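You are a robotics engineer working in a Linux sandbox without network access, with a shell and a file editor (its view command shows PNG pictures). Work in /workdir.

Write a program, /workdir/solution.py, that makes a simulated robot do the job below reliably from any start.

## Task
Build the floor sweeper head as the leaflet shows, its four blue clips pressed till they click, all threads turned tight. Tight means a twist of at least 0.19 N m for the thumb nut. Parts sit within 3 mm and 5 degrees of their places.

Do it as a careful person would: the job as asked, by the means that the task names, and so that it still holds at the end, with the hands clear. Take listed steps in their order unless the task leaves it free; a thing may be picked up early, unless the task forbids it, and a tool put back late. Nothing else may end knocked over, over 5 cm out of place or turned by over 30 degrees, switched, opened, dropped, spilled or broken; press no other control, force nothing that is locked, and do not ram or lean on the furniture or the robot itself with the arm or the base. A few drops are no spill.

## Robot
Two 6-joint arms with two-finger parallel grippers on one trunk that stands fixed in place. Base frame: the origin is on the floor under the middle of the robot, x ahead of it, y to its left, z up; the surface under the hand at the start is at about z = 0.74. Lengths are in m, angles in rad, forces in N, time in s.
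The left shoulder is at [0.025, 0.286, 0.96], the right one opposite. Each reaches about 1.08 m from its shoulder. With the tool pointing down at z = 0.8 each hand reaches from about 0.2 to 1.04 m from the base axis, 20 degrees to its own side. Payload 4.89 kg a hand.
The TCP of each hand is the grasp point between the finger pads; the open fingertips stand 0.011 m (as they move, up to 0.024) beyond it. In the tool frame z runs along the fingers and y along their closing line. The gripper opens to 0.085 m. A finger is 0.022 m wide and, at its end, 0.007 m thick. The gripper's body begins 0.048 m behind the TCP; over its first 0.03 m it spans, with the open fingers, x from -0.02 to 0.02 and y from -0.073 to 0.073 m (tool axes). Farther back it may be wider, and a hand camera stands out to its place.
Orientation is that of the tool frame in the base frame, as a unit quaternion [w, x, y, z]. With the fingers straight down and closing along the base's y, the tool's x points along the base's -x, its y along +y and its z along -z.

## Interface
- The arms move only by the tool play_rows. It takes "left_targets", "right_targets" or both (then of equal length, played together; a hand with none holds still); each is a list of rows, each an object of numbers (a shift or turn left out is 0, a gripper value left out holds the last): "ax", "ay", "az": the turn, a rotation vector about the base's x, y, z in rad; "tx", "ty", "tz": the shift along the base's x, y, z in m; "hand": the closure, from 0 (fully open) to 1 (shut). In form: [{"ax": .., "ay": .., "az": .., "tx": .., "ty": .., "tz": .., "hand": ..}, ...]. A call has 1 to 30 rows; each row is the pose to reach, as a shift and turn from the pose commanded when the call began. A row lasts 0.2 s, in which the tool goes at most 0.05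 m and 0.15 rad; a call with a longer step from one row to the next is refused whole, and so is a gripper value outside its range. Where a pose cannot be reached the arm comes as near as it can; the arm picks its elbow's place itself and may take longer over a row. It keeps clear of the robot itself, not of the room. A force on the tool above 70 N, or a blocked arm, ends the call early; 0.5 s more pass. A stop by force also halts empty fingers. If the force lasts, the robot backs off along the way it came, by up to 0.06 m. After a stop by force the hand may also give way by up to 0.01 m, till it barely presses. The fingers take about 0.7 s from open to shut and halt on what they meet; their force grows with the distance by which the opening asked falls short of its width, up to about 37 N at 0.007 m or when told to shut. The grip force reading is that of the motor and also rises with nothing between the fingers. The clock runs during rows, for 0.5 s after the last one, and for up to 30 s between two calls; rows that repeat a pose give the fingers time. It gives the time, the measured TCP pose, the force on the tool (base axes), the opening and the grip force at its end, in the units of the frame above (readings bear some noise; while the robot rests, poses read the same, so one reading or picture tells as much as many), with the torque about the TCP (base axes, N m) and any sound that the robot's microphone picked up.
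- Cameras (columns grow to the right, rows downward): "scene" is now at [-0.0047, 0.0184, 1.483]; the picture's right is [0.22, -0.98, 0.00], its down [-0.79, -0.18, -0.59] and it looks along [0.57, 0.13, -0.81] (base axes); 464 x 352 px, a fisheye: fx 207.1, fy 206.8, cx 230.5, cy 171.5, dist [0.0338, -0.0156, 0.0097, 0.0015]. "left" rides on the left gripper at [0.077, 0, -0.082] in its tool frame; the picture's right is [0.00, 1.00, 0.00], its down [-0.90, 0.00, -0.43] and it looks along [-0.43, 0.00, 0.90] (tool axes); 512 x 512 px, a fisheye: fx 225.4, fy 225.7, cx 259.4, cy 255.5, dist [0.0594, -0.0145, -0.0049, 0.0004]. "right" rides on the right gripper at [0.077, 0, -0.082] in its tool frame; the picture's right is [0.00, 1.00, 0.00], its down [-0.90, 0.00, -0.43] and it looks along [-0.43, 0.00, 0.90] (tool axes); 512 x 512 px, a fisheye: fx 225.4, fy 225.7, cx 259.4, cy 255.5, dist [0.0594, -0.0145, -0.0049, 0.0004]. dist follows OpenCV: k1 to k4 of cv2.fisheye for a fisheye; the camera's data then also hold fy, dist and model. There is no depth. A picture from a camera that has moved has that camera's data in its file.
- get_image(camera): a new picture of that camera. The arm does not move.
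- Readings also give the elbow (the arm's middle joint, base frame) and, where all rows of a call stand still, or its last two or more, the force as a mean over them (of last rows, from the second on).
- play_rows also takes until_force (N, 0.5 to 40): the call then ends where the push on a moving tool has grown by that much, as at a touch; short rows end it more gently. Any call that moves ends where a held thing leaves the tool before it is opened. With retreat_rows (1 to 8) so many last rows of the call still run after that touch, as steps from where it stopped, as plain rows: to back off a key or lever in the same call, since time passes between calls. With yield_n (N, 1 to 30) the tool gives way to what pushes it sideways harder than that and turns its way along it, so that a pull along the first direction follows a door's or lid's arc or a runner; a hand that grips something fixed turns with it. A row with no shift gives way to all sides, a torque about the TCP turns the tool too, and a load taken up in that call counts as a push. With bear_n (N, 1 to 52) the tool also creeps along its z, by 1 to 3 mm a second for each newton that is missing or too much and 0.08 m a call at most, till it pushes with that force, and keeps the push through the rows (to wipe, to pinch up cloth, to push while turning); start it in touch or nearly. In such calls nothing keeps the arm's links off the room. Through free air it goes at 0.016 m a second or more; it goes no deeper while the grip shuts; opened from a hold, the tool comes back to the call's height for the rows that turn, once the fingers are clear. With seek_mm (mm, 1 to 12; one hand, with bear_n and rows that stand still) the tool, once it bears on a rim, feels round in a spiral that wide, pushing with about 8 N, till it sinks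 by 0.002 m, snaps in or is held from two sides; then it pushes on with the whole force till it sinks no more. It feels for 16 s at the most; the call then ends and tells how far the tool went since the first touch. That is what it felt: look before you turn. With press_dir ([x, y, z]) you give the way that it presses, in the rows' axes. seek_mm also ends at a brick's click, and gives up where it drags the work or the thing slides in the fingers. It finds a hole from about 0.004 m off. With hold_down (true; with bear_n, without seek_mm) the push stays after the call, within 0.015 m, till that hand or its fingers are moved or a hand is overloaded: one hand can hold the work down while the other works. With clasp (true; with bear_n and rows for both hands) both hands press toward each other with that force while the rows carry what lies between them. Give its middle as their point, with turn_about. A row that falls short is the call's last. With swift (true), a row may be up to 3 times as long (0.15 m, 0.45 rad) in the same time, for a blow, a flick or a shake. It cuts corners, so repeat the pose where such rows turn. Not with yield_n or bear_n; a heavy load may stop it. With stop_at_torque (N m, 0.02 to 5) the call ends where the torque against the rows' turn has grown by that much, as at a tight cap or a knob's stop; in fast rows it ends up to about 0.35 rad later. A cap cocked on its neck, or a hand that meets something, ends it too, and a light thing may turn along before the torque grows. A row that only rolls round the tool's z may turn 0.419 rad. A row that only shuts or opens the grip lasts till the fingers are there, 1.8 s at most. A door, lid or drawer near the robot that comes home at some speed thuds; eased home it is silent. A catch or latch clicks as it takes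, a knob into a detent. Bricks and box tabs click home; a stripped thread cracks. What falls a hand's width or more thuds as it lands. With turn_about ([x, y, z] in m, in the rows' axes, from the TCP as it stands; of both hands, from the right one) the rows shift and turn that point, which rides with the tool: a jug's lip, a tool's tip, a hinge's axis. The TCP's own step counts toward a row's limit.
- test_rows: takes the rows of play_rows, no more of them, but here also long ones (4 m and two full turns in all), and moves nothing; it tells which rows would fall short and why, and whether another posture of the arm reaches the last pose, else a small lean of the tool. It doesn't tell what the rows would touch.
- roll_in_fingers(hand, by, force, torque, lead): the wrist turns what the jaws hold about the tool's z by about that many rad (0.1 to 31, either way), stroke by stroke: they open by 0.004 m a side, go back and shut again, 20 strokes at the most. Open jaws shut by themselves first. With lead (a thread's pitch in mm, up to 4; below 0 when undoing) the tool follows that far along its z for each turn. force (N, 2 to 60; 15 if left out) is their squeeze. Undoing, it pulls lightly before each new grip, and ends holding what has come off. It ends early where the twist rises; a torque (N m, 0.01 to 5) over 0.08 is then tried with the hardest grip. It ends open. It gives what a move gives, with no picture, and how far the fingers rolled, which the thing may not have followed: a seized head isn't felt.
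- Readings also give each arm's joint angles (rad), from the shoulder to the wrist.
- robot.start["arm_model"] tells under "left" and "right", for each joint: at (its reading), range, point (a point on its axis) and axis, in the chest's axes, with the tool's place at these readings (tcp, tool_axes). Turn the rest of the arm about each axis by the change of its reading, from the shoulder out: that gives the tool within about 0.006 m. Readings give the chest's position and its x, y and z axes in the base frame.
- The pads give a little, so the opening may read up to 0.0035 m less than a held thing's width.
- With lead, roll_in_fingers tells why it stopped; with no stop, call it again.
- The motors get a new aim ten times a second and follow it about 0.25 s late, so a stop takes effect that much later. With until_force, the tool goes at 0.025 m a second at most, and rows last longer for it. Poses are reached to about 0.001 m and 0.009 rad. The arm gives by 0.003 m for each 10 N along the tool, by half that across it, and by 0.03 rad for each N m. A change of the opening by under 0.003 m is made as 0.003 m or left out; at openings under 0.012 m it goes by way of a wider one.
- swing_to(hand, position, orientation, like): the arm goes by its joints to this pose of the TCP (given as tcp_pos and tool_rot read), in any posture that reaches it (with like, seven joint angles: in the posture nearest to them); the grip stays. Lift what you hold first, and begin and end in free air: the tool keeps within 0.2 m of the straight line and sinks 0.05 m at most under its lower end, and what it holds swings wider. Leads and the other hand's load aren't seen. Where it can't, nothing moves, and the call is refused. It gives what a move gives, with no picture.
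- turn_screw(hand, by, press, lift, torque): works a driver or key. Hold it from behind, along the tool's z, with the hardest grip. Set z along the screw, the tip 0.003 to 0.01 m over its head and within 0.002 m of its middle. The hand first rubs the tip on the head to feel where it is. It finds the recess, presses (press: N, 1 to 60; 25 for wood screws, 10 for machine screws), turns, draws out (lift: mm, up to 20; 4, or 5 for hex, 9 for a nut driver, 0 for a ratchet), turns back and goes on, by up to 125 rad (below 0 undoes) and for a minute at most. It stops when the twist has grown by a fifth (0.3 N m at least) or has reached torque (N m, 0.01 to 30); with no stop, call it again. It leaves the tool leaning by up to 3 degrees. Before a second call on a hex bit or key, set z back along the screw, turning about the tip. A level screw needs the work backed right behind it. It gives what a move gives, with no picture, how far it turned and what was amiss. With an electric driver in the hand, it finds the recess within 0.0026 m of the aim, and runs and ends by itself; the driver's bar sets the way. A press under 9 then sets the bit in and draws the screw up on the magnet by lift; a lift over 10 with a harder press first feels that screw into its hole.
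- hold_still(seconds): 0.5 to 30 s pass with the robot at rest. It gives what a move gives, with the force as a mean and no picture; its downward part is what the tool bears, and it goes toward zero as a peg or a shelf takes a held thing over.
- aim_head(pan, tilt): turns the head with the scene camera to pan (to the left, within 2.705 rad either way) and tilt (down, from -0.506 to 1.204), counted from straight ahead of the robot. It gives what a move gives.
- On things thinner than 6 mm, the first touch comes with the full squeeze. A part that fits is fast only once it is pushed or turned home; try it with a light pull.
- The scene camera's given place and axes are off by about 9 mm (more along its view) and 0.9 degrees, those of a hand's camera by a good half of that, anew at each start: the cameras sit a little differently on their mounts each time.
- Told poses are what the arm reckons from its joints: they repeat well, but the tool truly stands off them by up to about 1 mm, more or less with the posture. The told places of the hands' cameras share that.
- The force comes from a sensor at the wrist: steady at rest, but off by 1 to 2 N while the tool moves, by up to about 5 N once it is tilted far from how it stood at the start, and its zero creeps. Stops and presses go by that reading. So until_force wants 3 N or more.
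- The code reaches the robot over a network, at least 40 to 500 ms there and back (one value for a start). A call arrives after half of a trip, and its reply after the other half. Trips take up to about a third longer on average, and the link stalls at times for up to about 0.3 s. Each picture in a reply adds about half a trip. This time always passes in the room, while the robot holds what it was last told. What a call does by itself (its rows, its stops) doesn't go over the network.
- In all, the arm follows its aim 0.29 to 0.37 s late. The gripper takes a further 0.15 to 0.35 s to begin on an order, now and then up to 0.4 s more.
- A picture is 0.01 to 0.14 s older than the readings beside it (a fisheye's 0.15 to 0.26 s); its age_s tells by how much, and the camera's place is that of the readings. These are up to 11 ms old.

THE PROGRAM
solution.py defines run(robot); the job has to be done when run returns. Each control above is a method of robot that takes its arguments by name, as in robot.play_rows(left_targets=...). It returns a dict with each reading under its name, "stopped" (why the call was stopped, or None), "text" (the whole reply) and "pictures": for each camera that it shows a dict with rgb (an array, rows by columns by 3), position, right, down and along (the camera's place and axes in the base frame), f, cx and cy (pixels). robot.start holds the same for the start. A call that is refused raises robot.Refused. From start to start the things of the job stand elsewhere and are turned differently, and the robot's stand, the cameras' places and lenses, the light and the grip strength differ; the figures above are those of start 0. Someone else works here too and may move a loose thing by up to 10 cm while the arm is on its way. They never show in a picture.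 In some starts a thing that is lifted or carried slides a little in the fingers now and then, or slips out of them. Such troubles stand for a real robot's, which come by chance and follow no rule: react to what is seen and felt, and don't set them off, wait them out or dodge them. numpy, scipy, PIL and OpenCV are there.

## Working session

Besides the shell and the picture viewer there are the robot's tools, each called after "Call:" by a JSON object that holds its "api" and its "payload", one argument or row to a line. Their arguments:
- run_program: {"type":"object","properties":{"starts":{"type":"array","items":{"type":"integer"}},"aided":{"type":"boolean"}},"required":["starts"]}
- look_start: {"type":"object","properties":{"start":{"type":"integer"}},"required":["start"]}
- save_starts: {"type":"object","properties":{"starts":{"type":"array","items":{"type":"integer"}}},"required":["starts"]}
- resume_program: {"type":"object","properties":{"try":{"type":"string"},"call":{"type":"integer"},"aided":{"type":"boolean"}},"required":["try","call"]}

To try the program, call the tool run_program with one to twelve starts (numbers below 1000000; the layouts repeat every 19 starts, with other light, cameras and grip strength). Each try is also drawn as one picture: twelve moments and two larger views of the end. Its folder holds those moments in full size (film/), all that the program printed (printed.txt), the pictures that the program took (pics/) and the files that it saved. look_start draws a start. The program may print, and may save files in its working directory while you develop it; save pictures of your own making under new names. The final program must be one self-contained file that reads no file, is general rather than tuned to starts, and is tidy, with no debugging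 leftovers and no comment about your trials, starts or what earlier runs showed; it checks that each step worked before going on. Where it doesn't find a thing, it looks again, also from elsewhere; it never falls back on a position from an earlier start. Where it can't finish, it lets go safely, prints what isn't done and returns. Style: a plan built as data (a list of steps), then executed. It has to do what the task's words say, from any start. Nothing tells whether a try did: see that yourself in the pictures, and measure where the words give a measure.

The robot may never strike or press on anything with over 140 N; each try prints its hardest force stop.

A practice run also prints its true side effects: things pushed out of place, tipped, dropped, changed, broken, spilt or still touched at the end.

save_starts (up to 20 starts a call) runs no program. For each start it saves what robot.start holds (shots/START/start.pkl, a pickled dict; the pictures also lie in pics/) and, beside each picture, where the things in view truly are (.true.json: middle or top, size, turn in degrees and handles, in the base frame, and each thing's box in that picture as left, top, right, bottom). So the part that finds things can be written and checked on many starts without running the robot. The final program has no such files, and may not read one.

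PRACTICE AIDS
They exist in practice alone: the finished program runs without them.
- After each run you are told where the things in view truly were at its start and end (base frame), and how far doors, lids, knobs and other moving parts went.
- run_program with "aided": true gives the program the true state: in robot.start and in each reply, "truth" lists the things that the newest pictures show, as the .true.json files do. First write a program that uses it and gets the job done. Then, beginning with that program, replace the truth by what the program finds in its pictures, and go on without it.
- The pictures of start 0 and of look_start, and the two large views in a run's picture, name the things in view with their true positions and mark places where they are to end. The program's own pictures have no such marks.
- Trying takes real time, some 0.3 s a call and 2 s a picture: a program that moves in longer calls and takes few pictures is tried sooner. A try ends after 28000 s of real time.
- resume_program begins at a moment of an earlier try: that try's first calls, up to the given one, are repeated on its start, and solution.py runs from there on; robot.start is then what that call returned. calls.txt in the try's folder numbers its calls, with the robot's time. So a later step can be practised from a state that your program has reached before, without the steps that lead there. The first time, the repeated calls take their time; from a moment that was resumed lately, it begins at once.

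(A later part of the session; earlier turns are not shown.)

Call:
{"api": "run_program", "payload": {
  "starts": [0,1],
  "aided": true
}}

```text
start 0: the program ran to its end; ended at 93 s after 49 calls; force stops 0; side effects: none; picture: runs/005_start0/film.png
truly, at the start (base frame, m): bearing block middle [0.622, 0.408, 0.763], turned 70.0 degrees; bearing block middle [0.62, 0.304, 0.763], turned 47.0 degrees; bearing block middle [0.812, 0.223, 0.763], turned -25.0 degrees; bearing block middle [0.621, 0.448, 0.763], turned -168.0 degrees; brush roller middle [0.656, -0.191, 0.77], turned -90.0 degrees; roller comb middle [0.798, -0.229, 0.765], turned -81.0 degrees; dust box middle [0.87, 0.079, 0.764], turned -104.0 degrees; brush roller middle [0.726, -0.191, 0.77], turned -90.0 degrees; roller comb middle [0.934, -0.281, 0.765], turned 93.0 degrees; dust box middle [0.896, -0.071, 0.764], turned -90.0 degrees; sweeper hood middle [0.861, 0.444, 0.778], turned 133.0 degrees; pole bracket middle [0.672, 0.207, 0.774], turned -15.0 degrees; bearing clip middle [0.643, -0.361, 0.758], turned -91.0 degrees; bearing clip middle [0.83, -0.161, 0.758], turned 156.0 degrees; bearing clip middle [0.884, -0.366, 0.758], turned -99.0 degrees; bearing clip middle [0.693, -0.314, 0.758], turned -25.0 degrees
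truly, at the end (base frame, m): bearing block middle [0.622, 0.408, 0.763], turned 70.0 degrees; bearing block middle [0.62, 0.304, 0.763], turned 47.0 degrees; bearing block middle [0.812, 0.223, 0.763], turned -25.0 degrees; bearing block middle [0.621, 0.448, 0.763], turned -168.0 degrees; brush roller middle [0.656, -0.191, 0.77], turned -90.0 degrees; roller comb middle [0.798, -0.229, 0.765], turned -81.0 degrees; dust box middle [0.87, 0.079, 0.764], turned -104.0 degrees; brush roller middle [0.726, -0.191, 0.77], turned -90.0 degrees; roller comb middle [0.934, -0.281, 0.765], turned 93.0 degrees; dust box middle [0.896, -0.071, 0.764], turned -90.0 degrees; sweeper hood middle [0.861, 0.444, 0.778], turned 133.0 degrees; pole bracket middle [0.672, 0.207, 0.774], turned -15.0 degrees; bearing clip middle [0.643, -0.361, 0.758], turned -91.0 degrees; bearing clip middle [0.83, -0.161, 0.758], turned 156.0 degrees; bearing clip middle [0.884, -0.366, 0.758], turned -99.0 degrees; bearing clip middle [0.693, -0.314, 0.758], turned -25.0 degrees
chassis [0.72929851 0.03936178 0.75113161] [np.float64(0.57), np.float64(0.56), np.float64(0.57)]
left mount [2.69 1.45 1.01 0.09 0.29 0.17] C [0.7308 0.0444 0.75  ] -0.14 [np.float64(0.56), np.float64(0.55), np.float64(0.53), np.float64(0.58), np.float64(0.55)]
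right mount [-6.67  2.41 -8.22  0.12  0.21  0.12] C [0.731  0.0441 0.7498] -0.11 [np.float64(0.45), np.float64(0.46), np.float64(0.5), np.float64(0.46), np.float64(0.48)]

start 1: the program ran to its end; ended at 69 s after 49 calls; force stops 0; side effects: none; picture: runs/005_start1/film.png
truly, at the start (base frame, m): bearing block middle [0.477, 0.276, 0.763], turned -177.0 degrees; bearing block middle [0.467, 0.551, 0.763], turned -111.0 degrees; bearing block middle [0.568, 0.329, 0.763], turned -13.0 degrees; bearing block middle [0.478, 0.334, 0.763], turned 123.0 degrees; brush roller middle [0.506, -0.091, 0.77], turned -90.0 degrees; roller comb middle [0.67, -0.321, 0.76], turned 131.0 degrees; dust box middle [0.746, 0.184, 0.764], turned -90.0 degrees; brush roller middle [0.576, -0.091, 0.77], turned -90.0 degrees; roller comb middle [0.459, -0.236, 0.753], turned 36.0 degrees; dust box middle [0.746, 0.029, 0.764], turned -90.0 degrees; sweeper hood middle [0.682, 0.553, 0.779], turned 126.0 degrees; pole bracket middle [0.686, 0.319, 0.774], turned 0.0 degrees; bearing clip middle [0.636, -0.072, 0.758], turned 124.0 degrees; bearing clip middle [0.792, -0.13, 0.758], turned -137.0 degrees; bearing clip middle [0.747, -0.274, 0.758], turned 94.0 degrees; bearing clip middle [0.569, -0.212, 0.758], turned 160.0 degrees
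truly, at the end (base frame, m): bearing block middle [0.477, 0.276, 0.763], turned -177.0 degrees; bearing block middle [0.467, 0.551, 0.763], turned -111.0 degrees; bearing block middle [0.568, 0.329, 0.763], turned -13.0 degrees; bearing block middle [0.478, 0.334, 0.763], turned 123.0 degrees; brush roller middle [0.506, -0.091, 0.77], turned -90.0 degrees; roller comb middle [0.67, -0.321, 0.76], turned 131.0 degrees; dust box middle [0.746, 0.184, 0.764], turned -90.0 degrees; brush roller middle [0.576, -0.091, 0.77], turned -90.0 degrees; roller comb middle [0.459, -0.236, 0.753], turned 36.0 degrees; dust box middle [0.746, 0.029, 0.764], turned -90.0 degrees; sweeper hood middle [0.682, 0.553, 0.779], turned 126.0 degrees; pole bracket middle [0.686, 0.319, 0.774], turned 0.0 degrees; bearing clip middle [0.636, -0.072, 0.758], turned 124.0 degrees; bearing clip middle [0.792, -0.13, 0.758], turned -137.0 degrees; bearing clip middle [0.747, -0.274, 0.758], turned 94.0 degrees; bearing clip middle [0.569, -0.212, 0.758], turned 160.0 degrees
chassis [0.58704929 0.14442485 0.74956325] [np.float64(0.43), np.float64(0.43), np.float64(0.43)]
left mount [-0.86 -4.48 -1.57  0.37  0.08  0.05] C [0.5807 0.1442 0.7498] 0.08 [np.float64(0.45), np.float64(0.48), np.float64(0.43), np.float64(0.48), np.float64(0.42)]
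right mount [ 2.73 -0.5   0.38 -0.01 -0.45  0.04] C [0.581  0.1447 0.7499] 0.15 [np.float64(0.55), np.float64(0.56), np.float64(0.59), np.float64(0.58), np.float64(0.58)]
```

```bash
cd /workdir; tail -n 5 runs/00[56]*/printed.txt
```

```text
==> runs/005_start0/printed.txt <==
chassis [0.72929851 0.03936178 0.75113161] [np.float64(0.57), np.float64(0.56), np.float64(0.57)]
left mount [2.69 1.45 1.01 0.09 0.29 0.17] C [0.7308 0.0444 0.75  ] -0.14 [np.float64(0.56), np.float64(0.55), np.float64(0.53), np.float64(0.58), np.float64(0.55)]
right mount [-6.67  2.41 -8.22  0.12  0.21  0.12] C [0.731  0.0441 0.7498] -0.11 [np.float64(0.45), np.float64(0.46), np.float64(0.5), np.float64(0.46), np.float64(0.48)]

==> runs/005_start1/printed.txt <==
chassis [0.58704929 0.14442485 0.74956325] [np.float64(0.43), np.float64(0.43), np.float64(0.43)]
left mount [-0.86 -4.48 -1.57  0.37  0.08  0.05] C [0.5807 0.1442 0.7498] 0.08 [np.float64(0.45), np.float64(0.48), np.float64(0.43), np.float64(0.48), np.float64(0.42)]
right mount [ 2.73 -0.5   0.38 -0.01 -0.45  0.04] C [0.581  0.1447 0.7499] 0.15 [np.float64(0.55), np.float64(0.56), np.float64(0.59), np.float64(0.58), np.float64(0.58)]
```

```bash
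cd /workdir && ls && wc -l src/*.py && cat src/10_geom.py src/20_models.py
```

```text
__pycache__
build.sh
exp1.py
exp2.py
exp3.py
explib.py
m1.py
m2.py
m3.py
m4.py
meas.py
pics
runs
shots
solution.py
src
start0
tmp
tools.py
  158 src/10_geom.py
   24 src/20_models.py
   79 src/25_gripper.py
  138 src/30_view.py
   99 src/40_arm.py
   54 src/50_chassis.py
   41 src/90_run.py
  593 total
import functools
import itertools
from dataclasses import dataclass, field

import cv2
import numpy as np
from scipy import ndimage
from scipy.optimize import least_squares
from scipy.spatial import ConvexHull
from scipy.spatial.transform import Rotation

MM = 0.001
DEG = np.pi / 180
X, Y, Z = np.eye(3)


# ---------------------------------------------------------------- poses (4 x 4 matrices)

def pose(shift=(0, 0, 0), turn=(0, 0, 0)):
    """A pose from a shift and a rotation vector or matrix."""
    T = np.eye(4)
    T[:3, :3] = turn if np.ndim(turn) == 2 else Rotation.from_rotvec(turn).as_matrix()
    T[:3, 3] = shift
    return T


def inverse(T):
    return pose(-T[:3, :3].T @ T[:3, 3], T[:3, :3].T)


def place(T, points):
    return np.asarray(points) @ T[:3, :3].T + T[:3, 3]


def shifted(T, shift):
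    return pose(T[:3, 3] + shift, T[:3, :3])


def nudged(T, step):
    """T shifted by step[:3] and turned about its own origin by step[3:], both in the outer axes."""
    return pose(T[:3, 3] + step[:3], Rotation.from_rotvec(step[3:]).as_matrix() @ T[:3, :3])


def between(A, B):
    """The step that nudges A to B."""
    return np.r_[B[:3, 3] - A[:3, 3], Rotation.from_matrix(B[:3, :3] @ A[:3, :3].T).as_rotvec()]


def norm(v):
    return np.linalg.norm(v, axis=-1)


def unit(v):
    return v / np.maximum(norm(v), 1e-12)[..., None]


def heading(T):
    return np.arctan2(T[1, 0], T[0, 0])


# ---------------------------------------------------------------- shapes (unions of convex pieces, given in mm)

def box(x, y, z):
    """Corners of a box; each argument is a range, or a width about 0."""
    spans = [s if np.ndim(s) else (-s / 2, s / 2) for s in (x, y, z)]
    return np.array(list(itertools.product(*spans)), float)


def prism(outline, y):
    """An outline in x and z, drawn out along y."""
    return np.array([(x, side, z) for x, z in outline for side in (-y / 2, y / 2)], float)


def rod(diameter, z, x=0.0, y=0.0, sides=24):
    a = np.arange(sides) * 2 * np.pi / sides
    return np.array([(x + diameter / 2 * np.cos(t), y + diameter / 2 * np.sin(t), h) for t in a for h in z])


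def frame(x, y, inner_x, inner_y, wall, z):
    """Four walls round a rectangular opening."""
    a, b = inner_x / 2, inner_y / 2
    walls = [box((a, a + wall), 2 * (b + wall), z), box((-a - wall, -a), 2 * (b + wall), z),
             box(2 * a, (b, b + wall), z), box(2 * a, (-b - wall, -b), z)]
    return [w + (x, y, 0) for w in walls]


def mirrored(pieces, *axes):
    for axis in axes:
        pieces = pieces + [p * (1 - 2 * axis) for p in pieces]
    return pieces


class Shape:
    """A solid with sample points on its edges. Rings (x, y, z, diameter) are the rims of upright holes."""

    def __init__(self, pieces, rings=(), spacing=2.0):
        self.pieces = [np.asarray(p, float) * MM for p in pieces]
        self.corners = np.vstack(self.pieces)
        self.low, self.high = self.corners.min(0), self.corners.max(0)
        self.middle = (self.low + self.high) / 2
        self.radius = norm(self.corners - self.middle).max()
        planes, samples = [], []
        for piece in self.pieces:
            equations = ConvexHull(piece).equations
            faces = equations[np.unique(np.round(equations, 5) + 0.0, axis=0, return_index=True)[1]]
            planes.append(faces)
            samples += self._edges(piece, faces, spacing * MM)
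        self.planes = np.vstack(planes)
        self.starts = np.cumsum([0] + [len(p) for p in planes[:-1]])
        samples = self._creases(np.array(samples))
        for x, y, z, diameter in rings:
            for t in np.linspace(0, 2 * np.pi, max(12, int(diameter * 4 / spacing)), endpoint=False):
                out = np.array([np.cos(t), np.sin(t), 0])
                samples.append([(np.array([x, y, z]) + out * diameter / 2) * MM, np.cross(Z, out), Z, -out, Z])
        self.points, self.along, self.face_a, self.face_b, self.outward = np.array(samples).transpose(1, 0, 2)
        self.smooth = np.sum(self.face_a * self.face_b, 1) > 0.9

    @staticmethod
    def _edges(piece, faces, spacing):
        on = np.abs(piece @ faces[:, :3].T + faces[:, 3]) < 1e-7
        samples = []
        for i, j in np.argwhere(np.triu(on.T.astype(int) @ on == 2, 1)):
            a, b = piece[on[:, i] & on[:, j]]
            count = max(1, round(norm(b - a) / spacing))
            samples += [[a + (b - a) * (k + 0.5) / count, unit(b - a), faces[i, :3], faces[j, :3]]
                        for k in range(count)]
        return samples

    def _creases(self, samples):
        """Keeps the edge samples that are edges of the union too, each with a direction into free air."""
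        point, _, a, b = samples.transpose(1, 0, 2)
        ways = np.array([unit(a + b), unit(a - b), unit(b - a)])
        free = np.array([self.distance(point + 0.1 * MM * way) > 0 for way in ways])
        keep = np.flatnonzero(free.all(0) | (free.sum(0) == 1))
        keep = keep[np.unique(np.round(point[keep], 5), axis=0, return_index=True)[1]]
        return [[*samples[i], ways[free[:, i].argmax(), i]] for i in keep]

    def distance(self, points):
        """A lower bound of each point's distance from the solid; below 0 inside."""
        heights = points @ self.planes[:, :3].T + self.planes[:, 3]
        return np.maximum.reduceat(heights, self.starts, axis=1).min(1)

    def hides(self, points, eye, margin=0.0):
        """Whether the solid, grown by margin, lies between each point and the eye."""
        hidden = np.zeros(len(points), bool)
        sight = eye - points
        nearest = np.clip(np.sum((self.middle - points) * sight, 1) / np.sum(sight ** 2, 1), 0, 1)
        near = norm(points + nearest[:, None] * sight - self.middle) < self.radius + 2 * margin + MM
        if near.any():
            planes = self.planes.astype(np.float32)
            start = points[near].astype(np.float32) @ planes[:, :3].T + (planes[:, 3] - np.float32(margin))
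            drop = start - (planes[:, :3] @ eye + planes[:, 3] - margin).astype(np.float32)
            drop[np.abs(drop) < 1e-9] = 1e-9
            t = start / drop
            enter = np.maximum.reduceat(np.where(drop > 0, t, 0), self.starts, axis=1)
            leave = np.minimum.reduceat(np.where(drop < 0, t, 1), self.starts, axis=1)
            hidden[near] = (np.maximum(enter, 0) < np.minimum(leave, 1)).any(1)
        return hidden


# ---------------------------------------------------------------- the kit
# Every shape stands on z = 0 as it does in the finished head, with y along the rollers.

ALONG_Y = Rotation.from_rotvec(X * np.pi / 2).as_matrix()

PLATE_PIECES = (mirrored([box(200, (69, 100), (0, 4))], Y) + mirrored([box((46, 100), 138, (0, 4))], X)
                + [box(16, 138, (0, 4))])
PLATE = Shape(PLATE_PIECES, spacing=5)
CHASSIS = Shape(PLATE_PIECES
                + mirrored(frame(27.25, 80, 23.2, 15.2, 2.6, (4, 14)) + frame(53.3, 62, 7, 9, 2.7, (4, 14)), X, Y)
                + mirrored(frame(78.85, 0, 29.3, 121.3, 2.7, (4, 13)), X)
                + mirrored([rod(10.5, (4, 36.5), 0, 55), rod(5.6, (36.5, 82), 0, 55)], Y), spacing=4)
BLOCK = Shape([box(22, 14, (0, 11.3))]
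              + mirrored([prism([(3.4, 11.3), (11, 11.3), (11, 26), (6, 26), (3.4, 22.6)], 14)], X), spacing=1.5)
CLIP = Shape([box(29, 16, (7, 16)), box(5.6, 12, (0, 7))]
             + mirrored([prism([(11.6, 7), (14.5, 7), (14.5, 0), (13, 0), (11.6, 2.2)], 14)], X), spacing=1.5)
ROLLER = Shape([rod(35, (-68, 68)) @ ALONG_Y + (0, 0, 17.5), rod(5, (-86, 86)) @ ALONG_Y + (0, 0, 17.5)], spacing=3)
COMB = Shape([box(8, 132, (18, 30)), box(2, 103, (4, 18))] + mirrored([box(6, (58, 66), (0, 18))], Y), spacing=2.5)
BIN = Shape([box(28, 120, (0, 3))] + frame(0, 0, 22.2, 114.2, 2.9, (3, 28)), spacing=3)
HOOD = Shape([box(200, 200, (0, 43)), box(31, 152, (43, 57))], [(0, y, 57, 7) for y in (-55, 55)], spacing=5)
BRACKET = Shape([box(26, 140, (0, 6)), rod(25.9, (6, 48))], [(0, -55, 6, 7), (0, 55, 6, 7), (0, 0, 48, 19)], spacing=3)
NUT = Shape([rod(25.7, (0, 15), sides=24)], [(0, 0, 15, 6.4)], spacing=1.5)
```

```bash
cd /workdir && cat src/25_gripper.py src/30_view.py
```

```text
# ---------------------------------------------------------------- the gripper and the arm

FULL_GAP = 85.1 * MM
DOWN = np.diag([-1.0, 1.0, -1.0])
LENS = np.array([77.5, 0.0, -82.0]) * MM


def tip_reach(gap):
    """How far the fingertips stand beyond the TCP at this opening."""
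    return np.sqrt((57.5 * MM) ** 2 - (gap / 2 - 5.7 * MM) ** 2) - 33.2 * MM


def link(joints, radius, width):
    """The hull of round joints at (y, z) in the fingers' plane."""
    ring = [(radius * np.cos(t), radius * np.sin(t)) for t in np.arange(0.5, 8) * np.pi / 4]
    return np.array([(x, y + dy, z + dz) for y, z in joints for dy, dz in ring for x in (-width / 2, width / 2)])


def hull(points):
    return points[ConvexHull(points).vertices]


@functools.lru_cache(maxsize=None)
def gripper_shape(gap_mm, whole):
    g, tip = gap_mm / 2, tip_reach(gap_mm * MM) / MM
    swing = 0.8 * (1 - gap_mm * MM / FULL_GAP) - 0.13
    knuckle, heel = (30.6 + 31.8 * np.cos(swing), -83.5 + 31.8 * np.sin(swing)), (g + 25.5, tip - 51)
    pieces = mirrored([box(22, (g, g + 7), (tip - 38, tip)), box(15, (g + 7, g + 14), (tip - 42, tip - 5)),
                       hull(link([(g + 8, tip - 44.5), heel], 6.5, 27)), hull(link([heel, knuckle], 7, 27)),
                       hull(link([(13.2, -77.5), (g + 8, tip - 44.5)], 6.5, 39))], Y)
    pieces += [prism([(-20, -48), (20, -48), (24, -80), (-24, -80)], 60), rod(84, (-150, -76), sides=12)]
    if whole:
        pieces += [box((-58, -28), 50, (-135, -73)), box((40, 100), 44, (-120, -74)), rod(100, (-300, -150), sides=12)]
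    return Shape(pieces, spacing=5)


def gripper(gap, whole=True):
    """The gripper in the tool's frame; whole adds the camera and the wrist."""
    return gripper_shape(max(1, round(gap / MM)), whole)


class Linkage:
    """Kinematics of one arm with its elbow up, as if it were the left one; side -1 mirrors it."""
    UPPER, FORE, OFFSET, WRIST, HAND = 0.425, 0.3922, 0.134, 0.0997, 0.2419
    LOW = np.array([-2.9, -1.6, 0.22, -1.1, 0.4, -2.95])
    HIGH = np.array([2.9, 1.9, 2.75, 4.7, np.pi - 0.4, 2.95])

    def __init__(self, side, base):
        self.mirror = np.diag([1.0, side, 1.0, 1.0])
        self.base = np.array(base) * (1, side, 1)

    def tool(self, joints):
        pan, lift, elbow, pitch, lean, roll = joints
        plane = Rotation.from_euler("Z", -pan).as_matrix()
        turn = plane @ Rotation.from_euler("YXZ", [lift + elbow - pitch, lean - np.pi / 2, roll]).as_matrix()
        reach = [(self.UPPER, lift), (self.FORE, lift + elbow), (self.WRIST, lift + elbow - pitch + np.pi / 2)]
        wrist = sum(length * np.array([np.sin(a), 0, np.cos(a)]) for length, a in reach) - self.OFFSET * Y
        return self.mirror @ pose(self.base + plane @ wrist - self.HAND * turn[:, 2], turn @ DOWN) @ self.mirror

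    def joints(self, T, slack=0.0):
        """The joint angles for a tool pose, or None where it is out of comfortable reach."""
        T = self.mirror @ T @ self.mirror
        wrist = T[:3, 3] - self.HAND * T[:3, 2] - self.base
        span = norm(wrist[:2])
        if span < 1.5 * self.OFFSET:
            return None
        pan = -np.arctan2(wrist[1], wrist[0]) - np.arcsin(self.OFFSET / span)
        back = Rotation.from_euler("Z", pan).as_matrix()
        turn = back @ T[:3, :3] @ DOWN
        slope, roll = np.arctan2(turn[0, 2], turn[2, 2]), np.arctan2(turn[1, 0], turn[1, 1])
        lean = -np.arcsin(np.clip(turn[1, 2], -1, 1))
        ahead, _, up = back @ wrist - self.WRIST * np.array([np.cos(slope), 0, -np.sin(slope)])
        bend = (ahead ** 2 + up ** 2 - self.UPPER ** 2 - self.FORE ** 2) / (2 * self.UPPER * self.FORE)
        elbow = np.arccos(np.clip(bend, -1, 1))
        lift = np.arctan2(ahead, up) - np.arctan2(self.FORE * np.sin(elbow), self.UPPER + self.FORE * np.cos(elbow))
        joints = np.array([pan, lift, elbow, lift + elbow - slope, lean + np.pi / 2, roll])
        return joints if np.all((joints > self.LOW - slack) & (joints < self.HIGH + slack)) else None


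# ---------------------------------------------------------------- pictures, and fitting shapes to them

class View:
    """A fisheye picture with the pose of its camera."""

    def __init__(self, picture, mount=np.eye(4), white=1.0):
        axes = np.column_stack([picture["right"], picture["down"], picture["along"]])
        self.told = pose(picture["position"], Rotation.from_matrix(axes).as_matrix())
        self.pose = self.told @ mount
        self.focal = np.array([picture["f"], picture["fy"]])
        self.centre = np.array([picture["cx"], picture["cy"]])
        self.bend = np.r_[1.0, picture["dist"]]
        self.rgb = (picture["rgb"] / white).astype(np.float32)
        self.blockers = []

    @property
    def eye(self):
        return self.pose[:3, 3]

    def project(self, points):
        p = (points - self.eye) @ self.pose[:3, :3]
        off = np.maximum(np.hypot(p[..., 0], p[..., 1]), 1e-12)
        angle = np.arctan2(off, p[..., 2])
        radius = np.minimum(angle, 1.6) * np.polyval(self.bend[::-1], np.minimum(angle, 1.6) ** 2)
        return self.centre + self.focal * p[..., :2] * (radius / off)[..., None]

    def rays(self, pixels):
        p = (np.asarray(pixels) - self.centre) / self.focal
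        table = np.linspace(0, 1.6, 400)
        angle = np.interp(norm(p), table * np.polyval(self.bend[::-1], table ** 2), table)[..., None]
        return np.concatenate([unit(p) * np.sin(angle), np.cos(angle)], -1) @ self.pose[:3, :3].T

    def on_level(self, pixels, z):
        rays = self.rays(pixels)
        return self.eye + rays * ((z - self.eye[2]) / np.minimum(rays[..., 2:], -1e-3))

    def covers(self, pixels):
        return norm(pixels - self.centre) < 245

    def sample(self, image, pixels):
        pixels = pixels.astype(np.float32)
        return cv2.remap(image, pixels[..., 0], pixels[..., 1], cv2.INTER_LINEAR, borderMode=cv2.BORDER_REPLICATE)

    def clear(self, points, others=(), margin=0.7 * MM):
        """Which points are in the picture and hidden neither by the fingers nor by the other (shape, pose)s."""
        seen = self.covers(self.project(points))
        for shape, T in itertools.chain(self.blockers, others):
            back = inverse(T)
            seen[seen] = ~shape.hides(place(back, points[seen]), place(back, self.eye), margin)
        return seen

    def open_area(self):
        """A picture that is 1 where neither the gripper nor the lens's rim blocks the sight."""
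        height, width = self.rgb.shape[:2]
        pixels = np.stack(np.meshgrid(np.arange(1.5, width, 4), np.arange(1.5, height, 4)), -1)
        seen = self.clear(self.eye + 0.2 * self.rays(pixels.reshape(-1, 2)), margin=2.5 * MM)
        return cv2.resize(seen.reshape(pixels.shape[:2]).astype(np.float32), (width, height)) // 1


def visible_edges(view, shape, T, others=()):
    """Indices of the shape's edge samples that show in the view."""
    eye = place(inverse(T), view.eye)
    sight = unit(eye - shape.points)
    a, b = np.sum(shape.face_a * sight, 1), np.sum(shape.face_b * sight, 1)
    shows = np.where(shape.smooth, a * b < 0, True) & (np.abs(np.sum(shape.along * sight, 1)) < 0.97)
    index = np.flatnonzero(shows)
    index = index[~shape.hides(shape.points[index] + 0.15 * MM * shape.outward[index], eye)]
    return index[view.clear(place(T, shape.points[index]), others)]


def edge_normals(view, points, along):
    """Pixels of edge points, the edges' normals there, and how far a shift of a point moves it along that normal."""
    pixels = view.project(points)
    slopes = (view.project(points[:, None] + 1e-5 * np.eye(3)) - pixels[:, None]) / 1e-5
    normals = unit(np.einsum("ki,kij->kj", along, slopes)) @ np.array([[0, 1], [-1, 0]])
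    return pixels, normals, np.einsum("kij,kj->ki", slopes, normals)


def nearest_edges(view, pixels, normals, reach):
    """Along each normal, the offset in pixels and the strength of the likeliest colour edge."""
    step = 0.5
    offsets = np.arange(-np.ceil(2 * reach) - 4, np.ceil(2 * reach) + 5) * step
    lines = pixels[:, None] + offsets[:, None] * normals[:, None]
    sideways = 1.2 * normals[:, None, ::-1] * (1, -1)
    colours = sum(view.sample(view.rgb, lines + k * sideways) for k in (-1, 0, 1)) / 3
    slope = norm(ndimage.gaussian_filter1d(colours, 1.0, axis=1, order=1))[:, 3:-3] / step
    left, middle, right = slope[:, :-2], slope[:, 1:-1], slope[:, 2:]
    offsets = offsets[4:-4]
    merit = np.where((middle >= left) & (middle > right), np.sqrt(middle) * np.exp(-(offsets / reach) ** 2), 0)
    best = (np.arange(len(pixels)), merit.argmax(1))
    curve = np.minimum(left[best] - 2 * middle[best] + right[best], -1e-6)
    fine = np.clip((left[best] - right[best]) / curve / 2, -1, 1) * step
    return offsets[best[1]] + fine, np.where(merit[best] > 0, middle[best], 0)


def firmness(shift, turn):
    """Information matrix of a pose that is known to these shifts and turns along the outer axes."""
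    return np.diag(1 / np.r_[np.broadcast_to(shift, 3), np.broadcast_to(turn, 3)] ** 2)


@dataclass
class Fit:
    pose: np.ndarray
    support: float
    count: int
    information: np.ndarray


def fit_edges(views, shape, T, prior, others=(), reaches=(6, 4, 3, 2, 1.5, 1.5), anchor=None):
    """Moves the pose T till the shape's edges lie on the pictures' edges; prior ties it to the anchor."""
    anchor = T if anchor is None else anchor
    support, count, information = 0.0, 0, prior
    for reach in reaches:
        rows, offsets, strengths = [], [], []
        for view in views:
            index = visible_edges(view, shape, T, others)
            if len(index):
                points = place(T, shape.points[index])
                pixels, normals, slopes = edge_normals(view, points, shape.along[index] @ T[:3, :3].T)
                offset, strength = nearest_edges(view, pixels, normals, reach)
                rows.append(np.hstack([slopes, np.cross(points - T[:3, 3], slopes)]))
                offsets.append(offset)
                strengths.append(strength)
        if not rows:
            break
        rows, offsets, strengths = np.vstack(rows), np.concatenate(offsets), np.concatenate(strengths)
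        trust = strengths ** 2 / (strengths ** 2 + 10.0 ** 2)
        step, drift = np.zeros(6), between(anchor, T)
        for scale in np.array([1.0, 0.5, 0.3, 0.25]) * reach:
            weights = trust / (1 + ((offsets - rows @ step) / scale) ** 2) ** 2
            information = (rows.T * weights) @ rows + prior
            step = np.linalg.solve(information, (rows.T * weights) @ offsets - prior @ drift)
        T = nudged(T, step)
        support, count = np.mean(trust * np.exp(-((offsets - rows @ step) / 0.8) ** 2)), len(rows)
    return Fit(T, support, count, information)
```

```bash
cd /workdir && cat src/40_arm.py src/50_chassis.py src/90_run.py; cat tools.py meas.py
```

```text
# ---------------------------------------------------------------- moving and sensing

class Trouble(Exception):
    """A try at a step went wrong; the step can be tried anew."""


def upright_tool(position, yaw=0.0, pitch=0.0):
    """A tool pose with the fingers down, turned by yaw and then pitched away from its camera."""
    return pose(position, Rotation.from_euler("ZY", [yaw, -pitch]).as_matrix() @ DOWN)


class Arm:
    """One arm with its gripper and camera. `aim` is the pose last commanded, `pose` the one measured."""

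    def __init__(self, robot, readings, name):
        self.robot, self.readings, self.name = robot, readings, name
        self.side = 1 if name == "left" else -1
        self.base = np.array(readings["chest position"]) + robot.start["arm_model"][name]["point"][0]
        self.linkage = Linkage(self.side, self.base)
        self.aim = self.pose
        self.mount = np.eye(4)
        self.white = np.ones(3)

    def reading(self, key):
        return self.readings[f"{self.name}_{key}"]

    @property
    def pose(self):
        return pose(self.reading("tcp_pos"), Rotation.from_quat(np.roll(self.reading("tool_rot"), -1)).as_matrix())

    @property
    def gap(self):
        return self.reading("finger_gap")

    @property
    def force(self):
        return np.array(self.reading("force"))

    def reaches(self, *poses):
        return all(self.linkage.joints(T) is not None for T in poses)

    def play(self, poses, gap=None, **options):
        """Runs through the poses, a row each, and tells why it stopped early, if it did."""
        for first in range(0, len(poses), 20):
            batch = poses[first:first + 20]
            rows = [dict(zip(("tx", "ty", "tz", "ax", "ay", "az"), between(self.aim, T).tolist())) for T in batch]
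            if gap is not None:
                rows[0]["hand"] = float(np.clip(1 - gap / FULL_GAP, 0, 1))
            reply = self.robot.play_rows(**{f"{self.name}_targets": rows}, **options)
            self.readings.update(reply)
            self.aim = self.pose if reply["stopped"] else batch[-1]
            if reply["stopped"]:
                return reply["stopped"]
        return None

    def line(self, T, stride=0.045):
        """Poses on the straight way to T."""
        step = between(self.aim, T)
        count = int(max(norm(step[:3]) / stride, norm(step[3:]) / 0.14)) + 1
        return [nudged(self.aim, step * (k + 1) / count) for k in range(count)]

    def follow(self, poses, gap=None):
        """Moves through free air and comes to rest."""
        stopped = self.play(poses + poses[-1:], gap)
        miss = between(self.pose, poses[-1])
        if stopped or norm(miss[:3]) > 6 * MM or norm(miss[3:]) > 3 * DEG:
            self.aim = self.pose
            raise Trouble(f"the {self.name} hand fell short of its aim ({stopped})")

    def move(self, T, gap=None, stride=0.045):
        self.follow(self.line(T, stride), gap)

    def travel(self, T, height=0.0, gap=None):
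        """Goes to T by the joints, with the TCP no lower than height on the way between rising and sinking."""
        ends = [shifted(P, Z * max(0.0, height - P[2, 3])) for P in (self.aim, T)]
        start, goal = (self.linkage.joints(P, slack=0.2) for P in ends)
        if start is None or goal is None:
            raise Trouble(f"out of the {self.name} arm's reach")
        floor = min(P[2, 3] for P in ends)
        way = [self.linkage.tool(start + (goal - start) * f) for f in np.linspace(0, 1, 60)]
        way = [self.aim] + [shifted(P, Z * max(0.0, floor - P[2, 3])) for P in way] + [T]
        steps = np.array([between(A, B) for A, B in zip(way, way[1:])])
        clock = np.r_[0, np.cumsum(np.maximum(norm(steps[:, :3]) / 0.045, norm(steps[:, 3:]) / 0.135) + 1e-9)]
        marks = np.unique([0, clock[1], clock[-2], clock[-1]])
        ticks = np.concatenate([np.linspace(a, b, int(b - a) + 2)[1:] for a, b in zip(marks, marks[1:]) if b - a > 1e-3]
                               + [clock[-1:]])
        legs = np.minimum(np.searchsorted(clock, ticks) - 1, len(steps) - 1)
        self.follow([nudged(way[i], steps[i] * (t - clock[i]) / (clock[i + 1] - clock[i]))
                     for i, t in zip(legs, ticks)][:-1] or [T], gap)

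    def grip(self, gap):
        self.play([self.aim], gap)

    def look(self):
        view = View(self.robot.get_image(camera=self.name)["pictures"][self.name], self.mount, self.white)
        view.blockers = [(gripper(self.gap, whole=False), self.pose)]
        return view


# ---------------------------------------------------------------- finding the chassis, calibrating the cameras

BENCH_Z = 0.75


def level_grid(x, y, z, cell):
    """Points of a level grid, indexed by x and then y."""
    xs, ys = np.meshgrid(np.arange(*x, cell), np.arange(*y, cell), indexing="ij")
    return np.stack([xs, ys, np.full_like(xs, z)], -1)


def chassis_guesses(view):
    """Poses at which a dark plate with two light windows shows in the view, the likeliest first."""
    cell = 3 * MM
    grid = level_grid((0.2, 1.1), (-0.6, 0.7), BENCH_Z + 6 * MM, cell)
    pixels = view.project(grid)
    seen = view.sample(view.open_area, pixels)
    light = np.log(view.sample(view.rgb, pixels)[..., 0] + 10)
    light = np.clip(light - np.median(light[seen > 0]), -0.7, 0) + 0.3
    patch = level_grid((-0.15, 0.15 + cell / 2), (-0.15, 0.15 + cell / 2), 2 * MM, cell)
    guesses = []
    for yaw in np.arange(-88, 92, 4) * DEG:
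        local = place(pose(turn=-yaw * Z), patch.reshape(-1, 3))
        inside, around = PLATE.distance(local) < 0, np.abs(local[:, :2]).max(1) < 0.115
        template = (around & ~inside) / np.sum(around & ~inside) - inside / inside.sum()
        score = cv2.filter2D(light * seen, -1, template.reshape(patch.shape[:2]), borderType=cv2.BORDER_CONSTANT)
        x, y, _ = grid[np.unravel_index(score.argmax(), score.shape)]
        guesses.append((score.max(), pose((x, y, BENCH_Z), yaw * Z)))
    return [T for _, T in sorted(guesses, key=lambda guess: -guess[0])[:3]]


def fit_chassis(view, T):
    """Fits the bare chassis in one view, from up to about a centimetre off."""
    prior = firmness(0.01, 0.015)
    rough = fit_edges([view], PLATE, T, prior, reaches=(14, 12, 9, 6, 4, 3))
    return fit_edges([view], CHASSIS, rough.pose, prior, reaches=(3, 2, 1.5, 1.5), anchor=T)


def solve_mount(views, fits, chassis):
    """The camera's true pose on its told one, and the chassis's pose, that agree best with fits in several views."""
    seen = [inverse(view.pose) @ fit.pose for view, fit in zip(views, fits)]
    arm_error = np.linalg.inv(firmness(0.4 * MM, 0.07 * DEG))
    scales = [np.linalg.cholesky(np.linalg.inv(4 * np.linalg.inv(fit.information) + arm_error)).T for fit in fits]
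    level = pose((*chassis[:2, 3], BENCH_Z), heading(chassis) * Z)

    def misfit(x):
        mount, T = pose(x[:3], x[3:6]), nudged(level, x[6:])
        each = [scale @ between(T, view.told @ mount @ S) for view, S, scale in zip(views, seen, scales)]
        return np.concatenate(each + [x[:3] / (8 * MM), x[3:6] / DEG, x[8:11] / (MM, 0.02 * DEG, 0.02 * DEG)])

    x = least_squares(misfit, np.zeros(12), loss="soft_l1", x_scale=0.001).x
    return pose(x[:3], x[3:6]), nudged(level, x[6:])


def run(robot):
    import pickle, time
    readings = dict(robot.start)
    arms = [Arm(robot, readings, n) for n in ("left", "right")]
    data = []
    def snap(arm, tag):
        r = robot.get_image(camera=arm.name)
        p = r["pictures"][arm.name]
        v = View(p, arm.mount); v.blockers = [(gripper(arm.gap, whole=False), arm.pose)]
        data.append(dict(pic=p, arm=arm.name, tool=arm.pose, gap=arm.gap, tag=tag, truth=r.get("truth")))
        return v
    park = lambda a: a.travel(upright_tool((0.42, 0.5 * a.side, 1.0)))
    park(arms[1])
    arms[0].travel(upright_tool((0.62, 0.1, 1.0)))
    v = snap(arms[0], "over")
    fits = [fit_chassis(v, T) for T in chassis_guesses(v)]
    C = max(fits, key=lambda f: f.support).pose
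    print("chassis", C[:3, 3], [round(f.support, 2) for f in fits])
    C = pose((*C[:2, 3], BENCH_Z), heading(C) * Z)
    for arm in arms:
        toward = unit((C[:3, 3] - arm.base) * (1, 1, 0))
        ahead = np.arctan2(toward[1], toward[0])
        views, fits = [], []
        for yaw, pitch in ((0, 0), (-95, 0), (-40, 30), (40, 30), (95, 0)):
            T = upright_tool(C[:3, 3] - 0.03 * toward + 0.14 * Z, ahead + yaw * DEG, pitch * DEG)
            if not arm.reaches(T):
                print("unreachable", yaw); continue
            arm.travel(T)
            views.append(snap(arm, "cal")); fits.append(fit_chassis(views[-1], C))
        arm.mount, C = solve_mount(views, fits, C)
        print(arm.name, "mount", np.round(between(np.eye(4), arm.mount) * [1e3, 1e3, 1e3, 57.3, 57.3, 57.3], 2), "C", np.round(C[:3, 3], 4), round(heading(C) / DEG, 2), [round(f.support, 2) for f in fits])
        for x, y in ((0.16, 0.06), (0.16, 0.24), (0.14, 0.42), (-0.03, 0.44), (-0.03, 0.28), (-0.03, 0.14)):
            T = upright_tool(place(C, (x, y * arm.side, 0.17)), heading(C))
            for _ in range(10):
                if arm.reaches(T): break
                T = shifted(T, 0.02 * unit((arm.base - T[:3, 3]) * (1, 1, 0)))
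            arm.travel(T); snap(arm, "survey")
        park(arm)
    pickle.dump(dict(data=data, mounts={a.name: a.mount for a in arms}, C=C), open("survey.pkl", "wb"))
import pickle, json, numpy as np, cv2
from PIL import Image
def load(s): return pickle.load(open(f'/workdir/shots/{s}/start.pkl','rb'))
def truth(s):
    out={}
    for c in ['scene','left','right']:
        for t in json.load(open(f'/workdir/shots/{s}/pics/000_{c}.true.json'))['things']:
            out[(t['name'],tuple(t['centre']))]=t
    return list(out.values())
def save(name,a): Image.fromarray(np.asarray(a,np.uint8)).save(name)
def project(cam,P):
    P=np.asarray(P,float)-cam['position']
    x=P@cam['right'];y=P@cam['down'];z=P@cam['along']
    r=np.hypot(x,y);th=np.arctan2(r,z);k=cam['dist'];t2=th*th
    d=th*(1+t2*(k[0]+t2*(k[1]+t2*(k[2]+t2*k[3]))))/np.maximum(r,1e-12)
    return np.stack([cam['cx']+cam['f']*x*d,cam['cy']+cam['fy']*y*d],-1)
def rays(cam,uv):
    uv=np.asarray(uv,float)
    x=(uv[...,0]-cam['cx'])/cam['f'];y=(uv[...,1]-cam['cy'])/cam['fy']
    d=np.hypot(x,y);th=d.copy();k=cam['dist']
    for _ in range(8):
        t2=th*th
        f=th*(1+t2*(k[0]+t2*(k[1]+t2*(k[2]+t2*k[3]))))-d
        g=1+t2*(3*k[0]+t2*(5*k[1]+t2*(7*k[2]+t2*9*k[3])))
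        th=th-f/g
    s=np.sin(th)/np.maximum(d,1e-12)
    return (x*s)[...,None]*cam['right']+(y*s)[...,None]*cam['down']+np.cos(th)[...,None]*cam['along']
def onplane(cam,uv,z):
    r=rays(cam,uv); t=(z-cam['position'][2])/r[...,2]
    return cam['position']+r*t[...,None]
def ortho(cam,x0,x1,y0,y1,z,res=0.001,interp=cv2.INTER_CUBIC):
    xs=np.arange(x1,x0,-res);ys=np.arange(y1,y0,-res)
    X,Y=np.meshgrid(xs,ys,indexing='ij')
    uv=project(cam,np.stack([X,Y,np.full_like(X,z)],-1)).astype(np.float32)
    return cv2.remap(cam['rgb'],uv[...,0],uv[...,1],interp)
def loadpic(path):
    c=json.load(open(path.replace('.png','.json')))
    c={k:(np.array(v) if isinstance(v,list) else v) for k,v in c.items()}
    c['rgb']=np.array(Image.open(path).convert('RGB'))
    return c
def planeview(cam,o,u,v,w,h,res,interp=cv2.INTER_CUBIC):
    a=np.arange(-w/2,w/2,res);b=np.arange(-h/2,h/2,res)
    A,B=np.meshgrid(a,b)
    P=np.asarray(o)+A[...,None]*np.asarray(u)+B[...,None]*np.asarray(v)
    uv=project(cam,P).astype(np.float32)
    return cv2.remap(cam['rgb'],uv[...,0],uv[...,1],interp)
def pk(p): return pickle.load(open(p,'rb'))
def virt(cam,target,w,n=400,gamma=0.7):
    """pinhole view aimed at target, w metres wide there, upright"""
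    d=np.asarray(target)-cam['position'];d=d/np.linalg.norm(d)
    u=np.cross(d,[0,0,1.]); 
    if np.linalg.norm(u)<0.25: u=-cam['right']-d*(-cam['right']@d)
    u/=np.linalg.norm(u);v=np.cross(d,u)
    im=planeview(cam,target,u,v,w,w,w/n)[:n,:n]
    return (255*(im/255.)**gamma).astype(np.uint8)
def grid(ims,c):
    ims=list(ims)
    while len(ims)%c: ims.append(np.zeros_like(ims[0]))
    return np.vstack([np.hstack(ims[i:i+c]) for i in range(0,len(ims),c)])
import glob
for _f in sorted(glob.glob('/workdir/src/[1-8]*.py')): exec(compile(open(_f).read(),_f,'exec'))
from tools import pk, save, grid
import pickle
def overlay(view,items,target,w,n=500,gamma=0.7,others=()):
    d=unit(np.asarray(target)-view.eye)
    u=np.cross(d,Z)
    if norm(u)<0.25: u=-view.pose[:3,0]+d*(view.pose[:3,0]@d)
    u=unit(u);v=np.cross(d,u);D=norm(np.asarray(target)-view.eye)
    a=(np.arange(n)-n/2)*w/n;A,B=np.meshgrid(a,a)
    uv=view.project(np.asarray(target)+A[...,None]*u+B[...,None]*v).astype(np.float32)
    im=cv2.remap(view.rgb,uv[...,0],uv[...,1],cv2.INTER_CUBIC)
    im=(255*(np.clip(im,0,255)/255)**gamma).astype(np.uint8)
    for k,(sh,T) in enumerate(items):
        P=place(T,sh.points[visible_edges(view,sh,T,list(others)+[it for j,it in enumerate(items) if j!=k])])-view.eye
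        q=np.stack([P@u,P@v],1)/(P@d)[:,None]*D*n/w+n/2
        for x,y in q[(P@d)>0]:
            if 0<=x<n and 0<=y<n: cv2.circle(im,(int(x*16),int(y*16)),14,[(255,0,255),(255,255,0),(0,255,255)][k%3],-1,cv2.LINE_AA,4)
    return im
def edge_report(views,Ts,shape,reach=1.5,sym=(1,1,0),minn=10):
    """per symmetric straight edge: triangulated offsets"""
    G={}
    for view,T in zip(views,Ts):
        idx=visible_edges(view,shape,T)
        px,nr,sl=edge_normals(view,place(T,shape.points[idx]),shape.along[idx]@T[:3,:3].T)
        off,st=nearest_edges(view,px,nr,reach); sl=sl@T[:3,:3]
        for i,o,s,g in zip(idx,off,st,sl):
            ax=np.abs(shape.along[i]).argmax()
            if abs(shape.along[i][ax])<0.999 or shape.smooth[i]: continue
            p=shape.points[i]; sg=np.where(np.array(sym)&(p<0),-1,1); k=[j for j in range(3) if j!=ax]
            G.setdefault(('xyz'[ax],)+tuple(np.round((p*sg)[k]*1000,2)),[]).append([*(g*sg)[k]/1000,o,s])
    for key in sorted(G):
        a=np.array(G[key]); w0=a[:,3]**2/(a[:,3]**2+100); w=w0
        if w0.sum()<minn: continue
        for _ in range(6):
            H=(a[:,:2].T*w)@a[:,:2]+np.eye(2)*0.5; s=np.linalg.solve(H,(a[:,:2].T*w)@a[:,2]); r=a[:,2]-a[:,:2]@s; w=w0/(1+(r/0.4)**2)**2
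        sd=np.sqrt(np.diag(np.linalg.inv(H)))
        print('%s (%6.2f,%6.2f) -> (%6.2f,%6.2f) sd %.2f %.2f n %4d in %.2f'%(*key,key[1]+s[0],key[2]+s[1],*sd,w0.sum(),w.sum()/w0.sum()))
def handeye(V,fits,T0,M0=np.eye(4),scale=False):
    rel=[inverse(v.pose)@f.pose for v,f in zip(V,fits)]
    def res(x):
        M=M0@pose(x[:3],x[3:6]); T=nudged(T0,x[6:12]); out=[]
        for v,r in zip(V,rel):
            r=r.copy(); r[:3,3]*=1+x[12]
            out.append(between(T,v.told@M@r)*[1000,1000,1000,200,200,200])
        return np.r_[np.concatenate(out),x[12]*(0.01 if scale else 1e5)]
    s=least_squares(res,np.zeros(13),loss='soft_l1',f_scale=0.5)
    x=s.x
    return M0@pose(x[:3],x[3:6]),nudged(T0,x[6:12]),x[12],s.fun[:-1].reshape(-1,6)
def show(T): return np.round(between(np.eye(4),T)*[1000,1000,1000,57.3,57.3,57.3],2)
```

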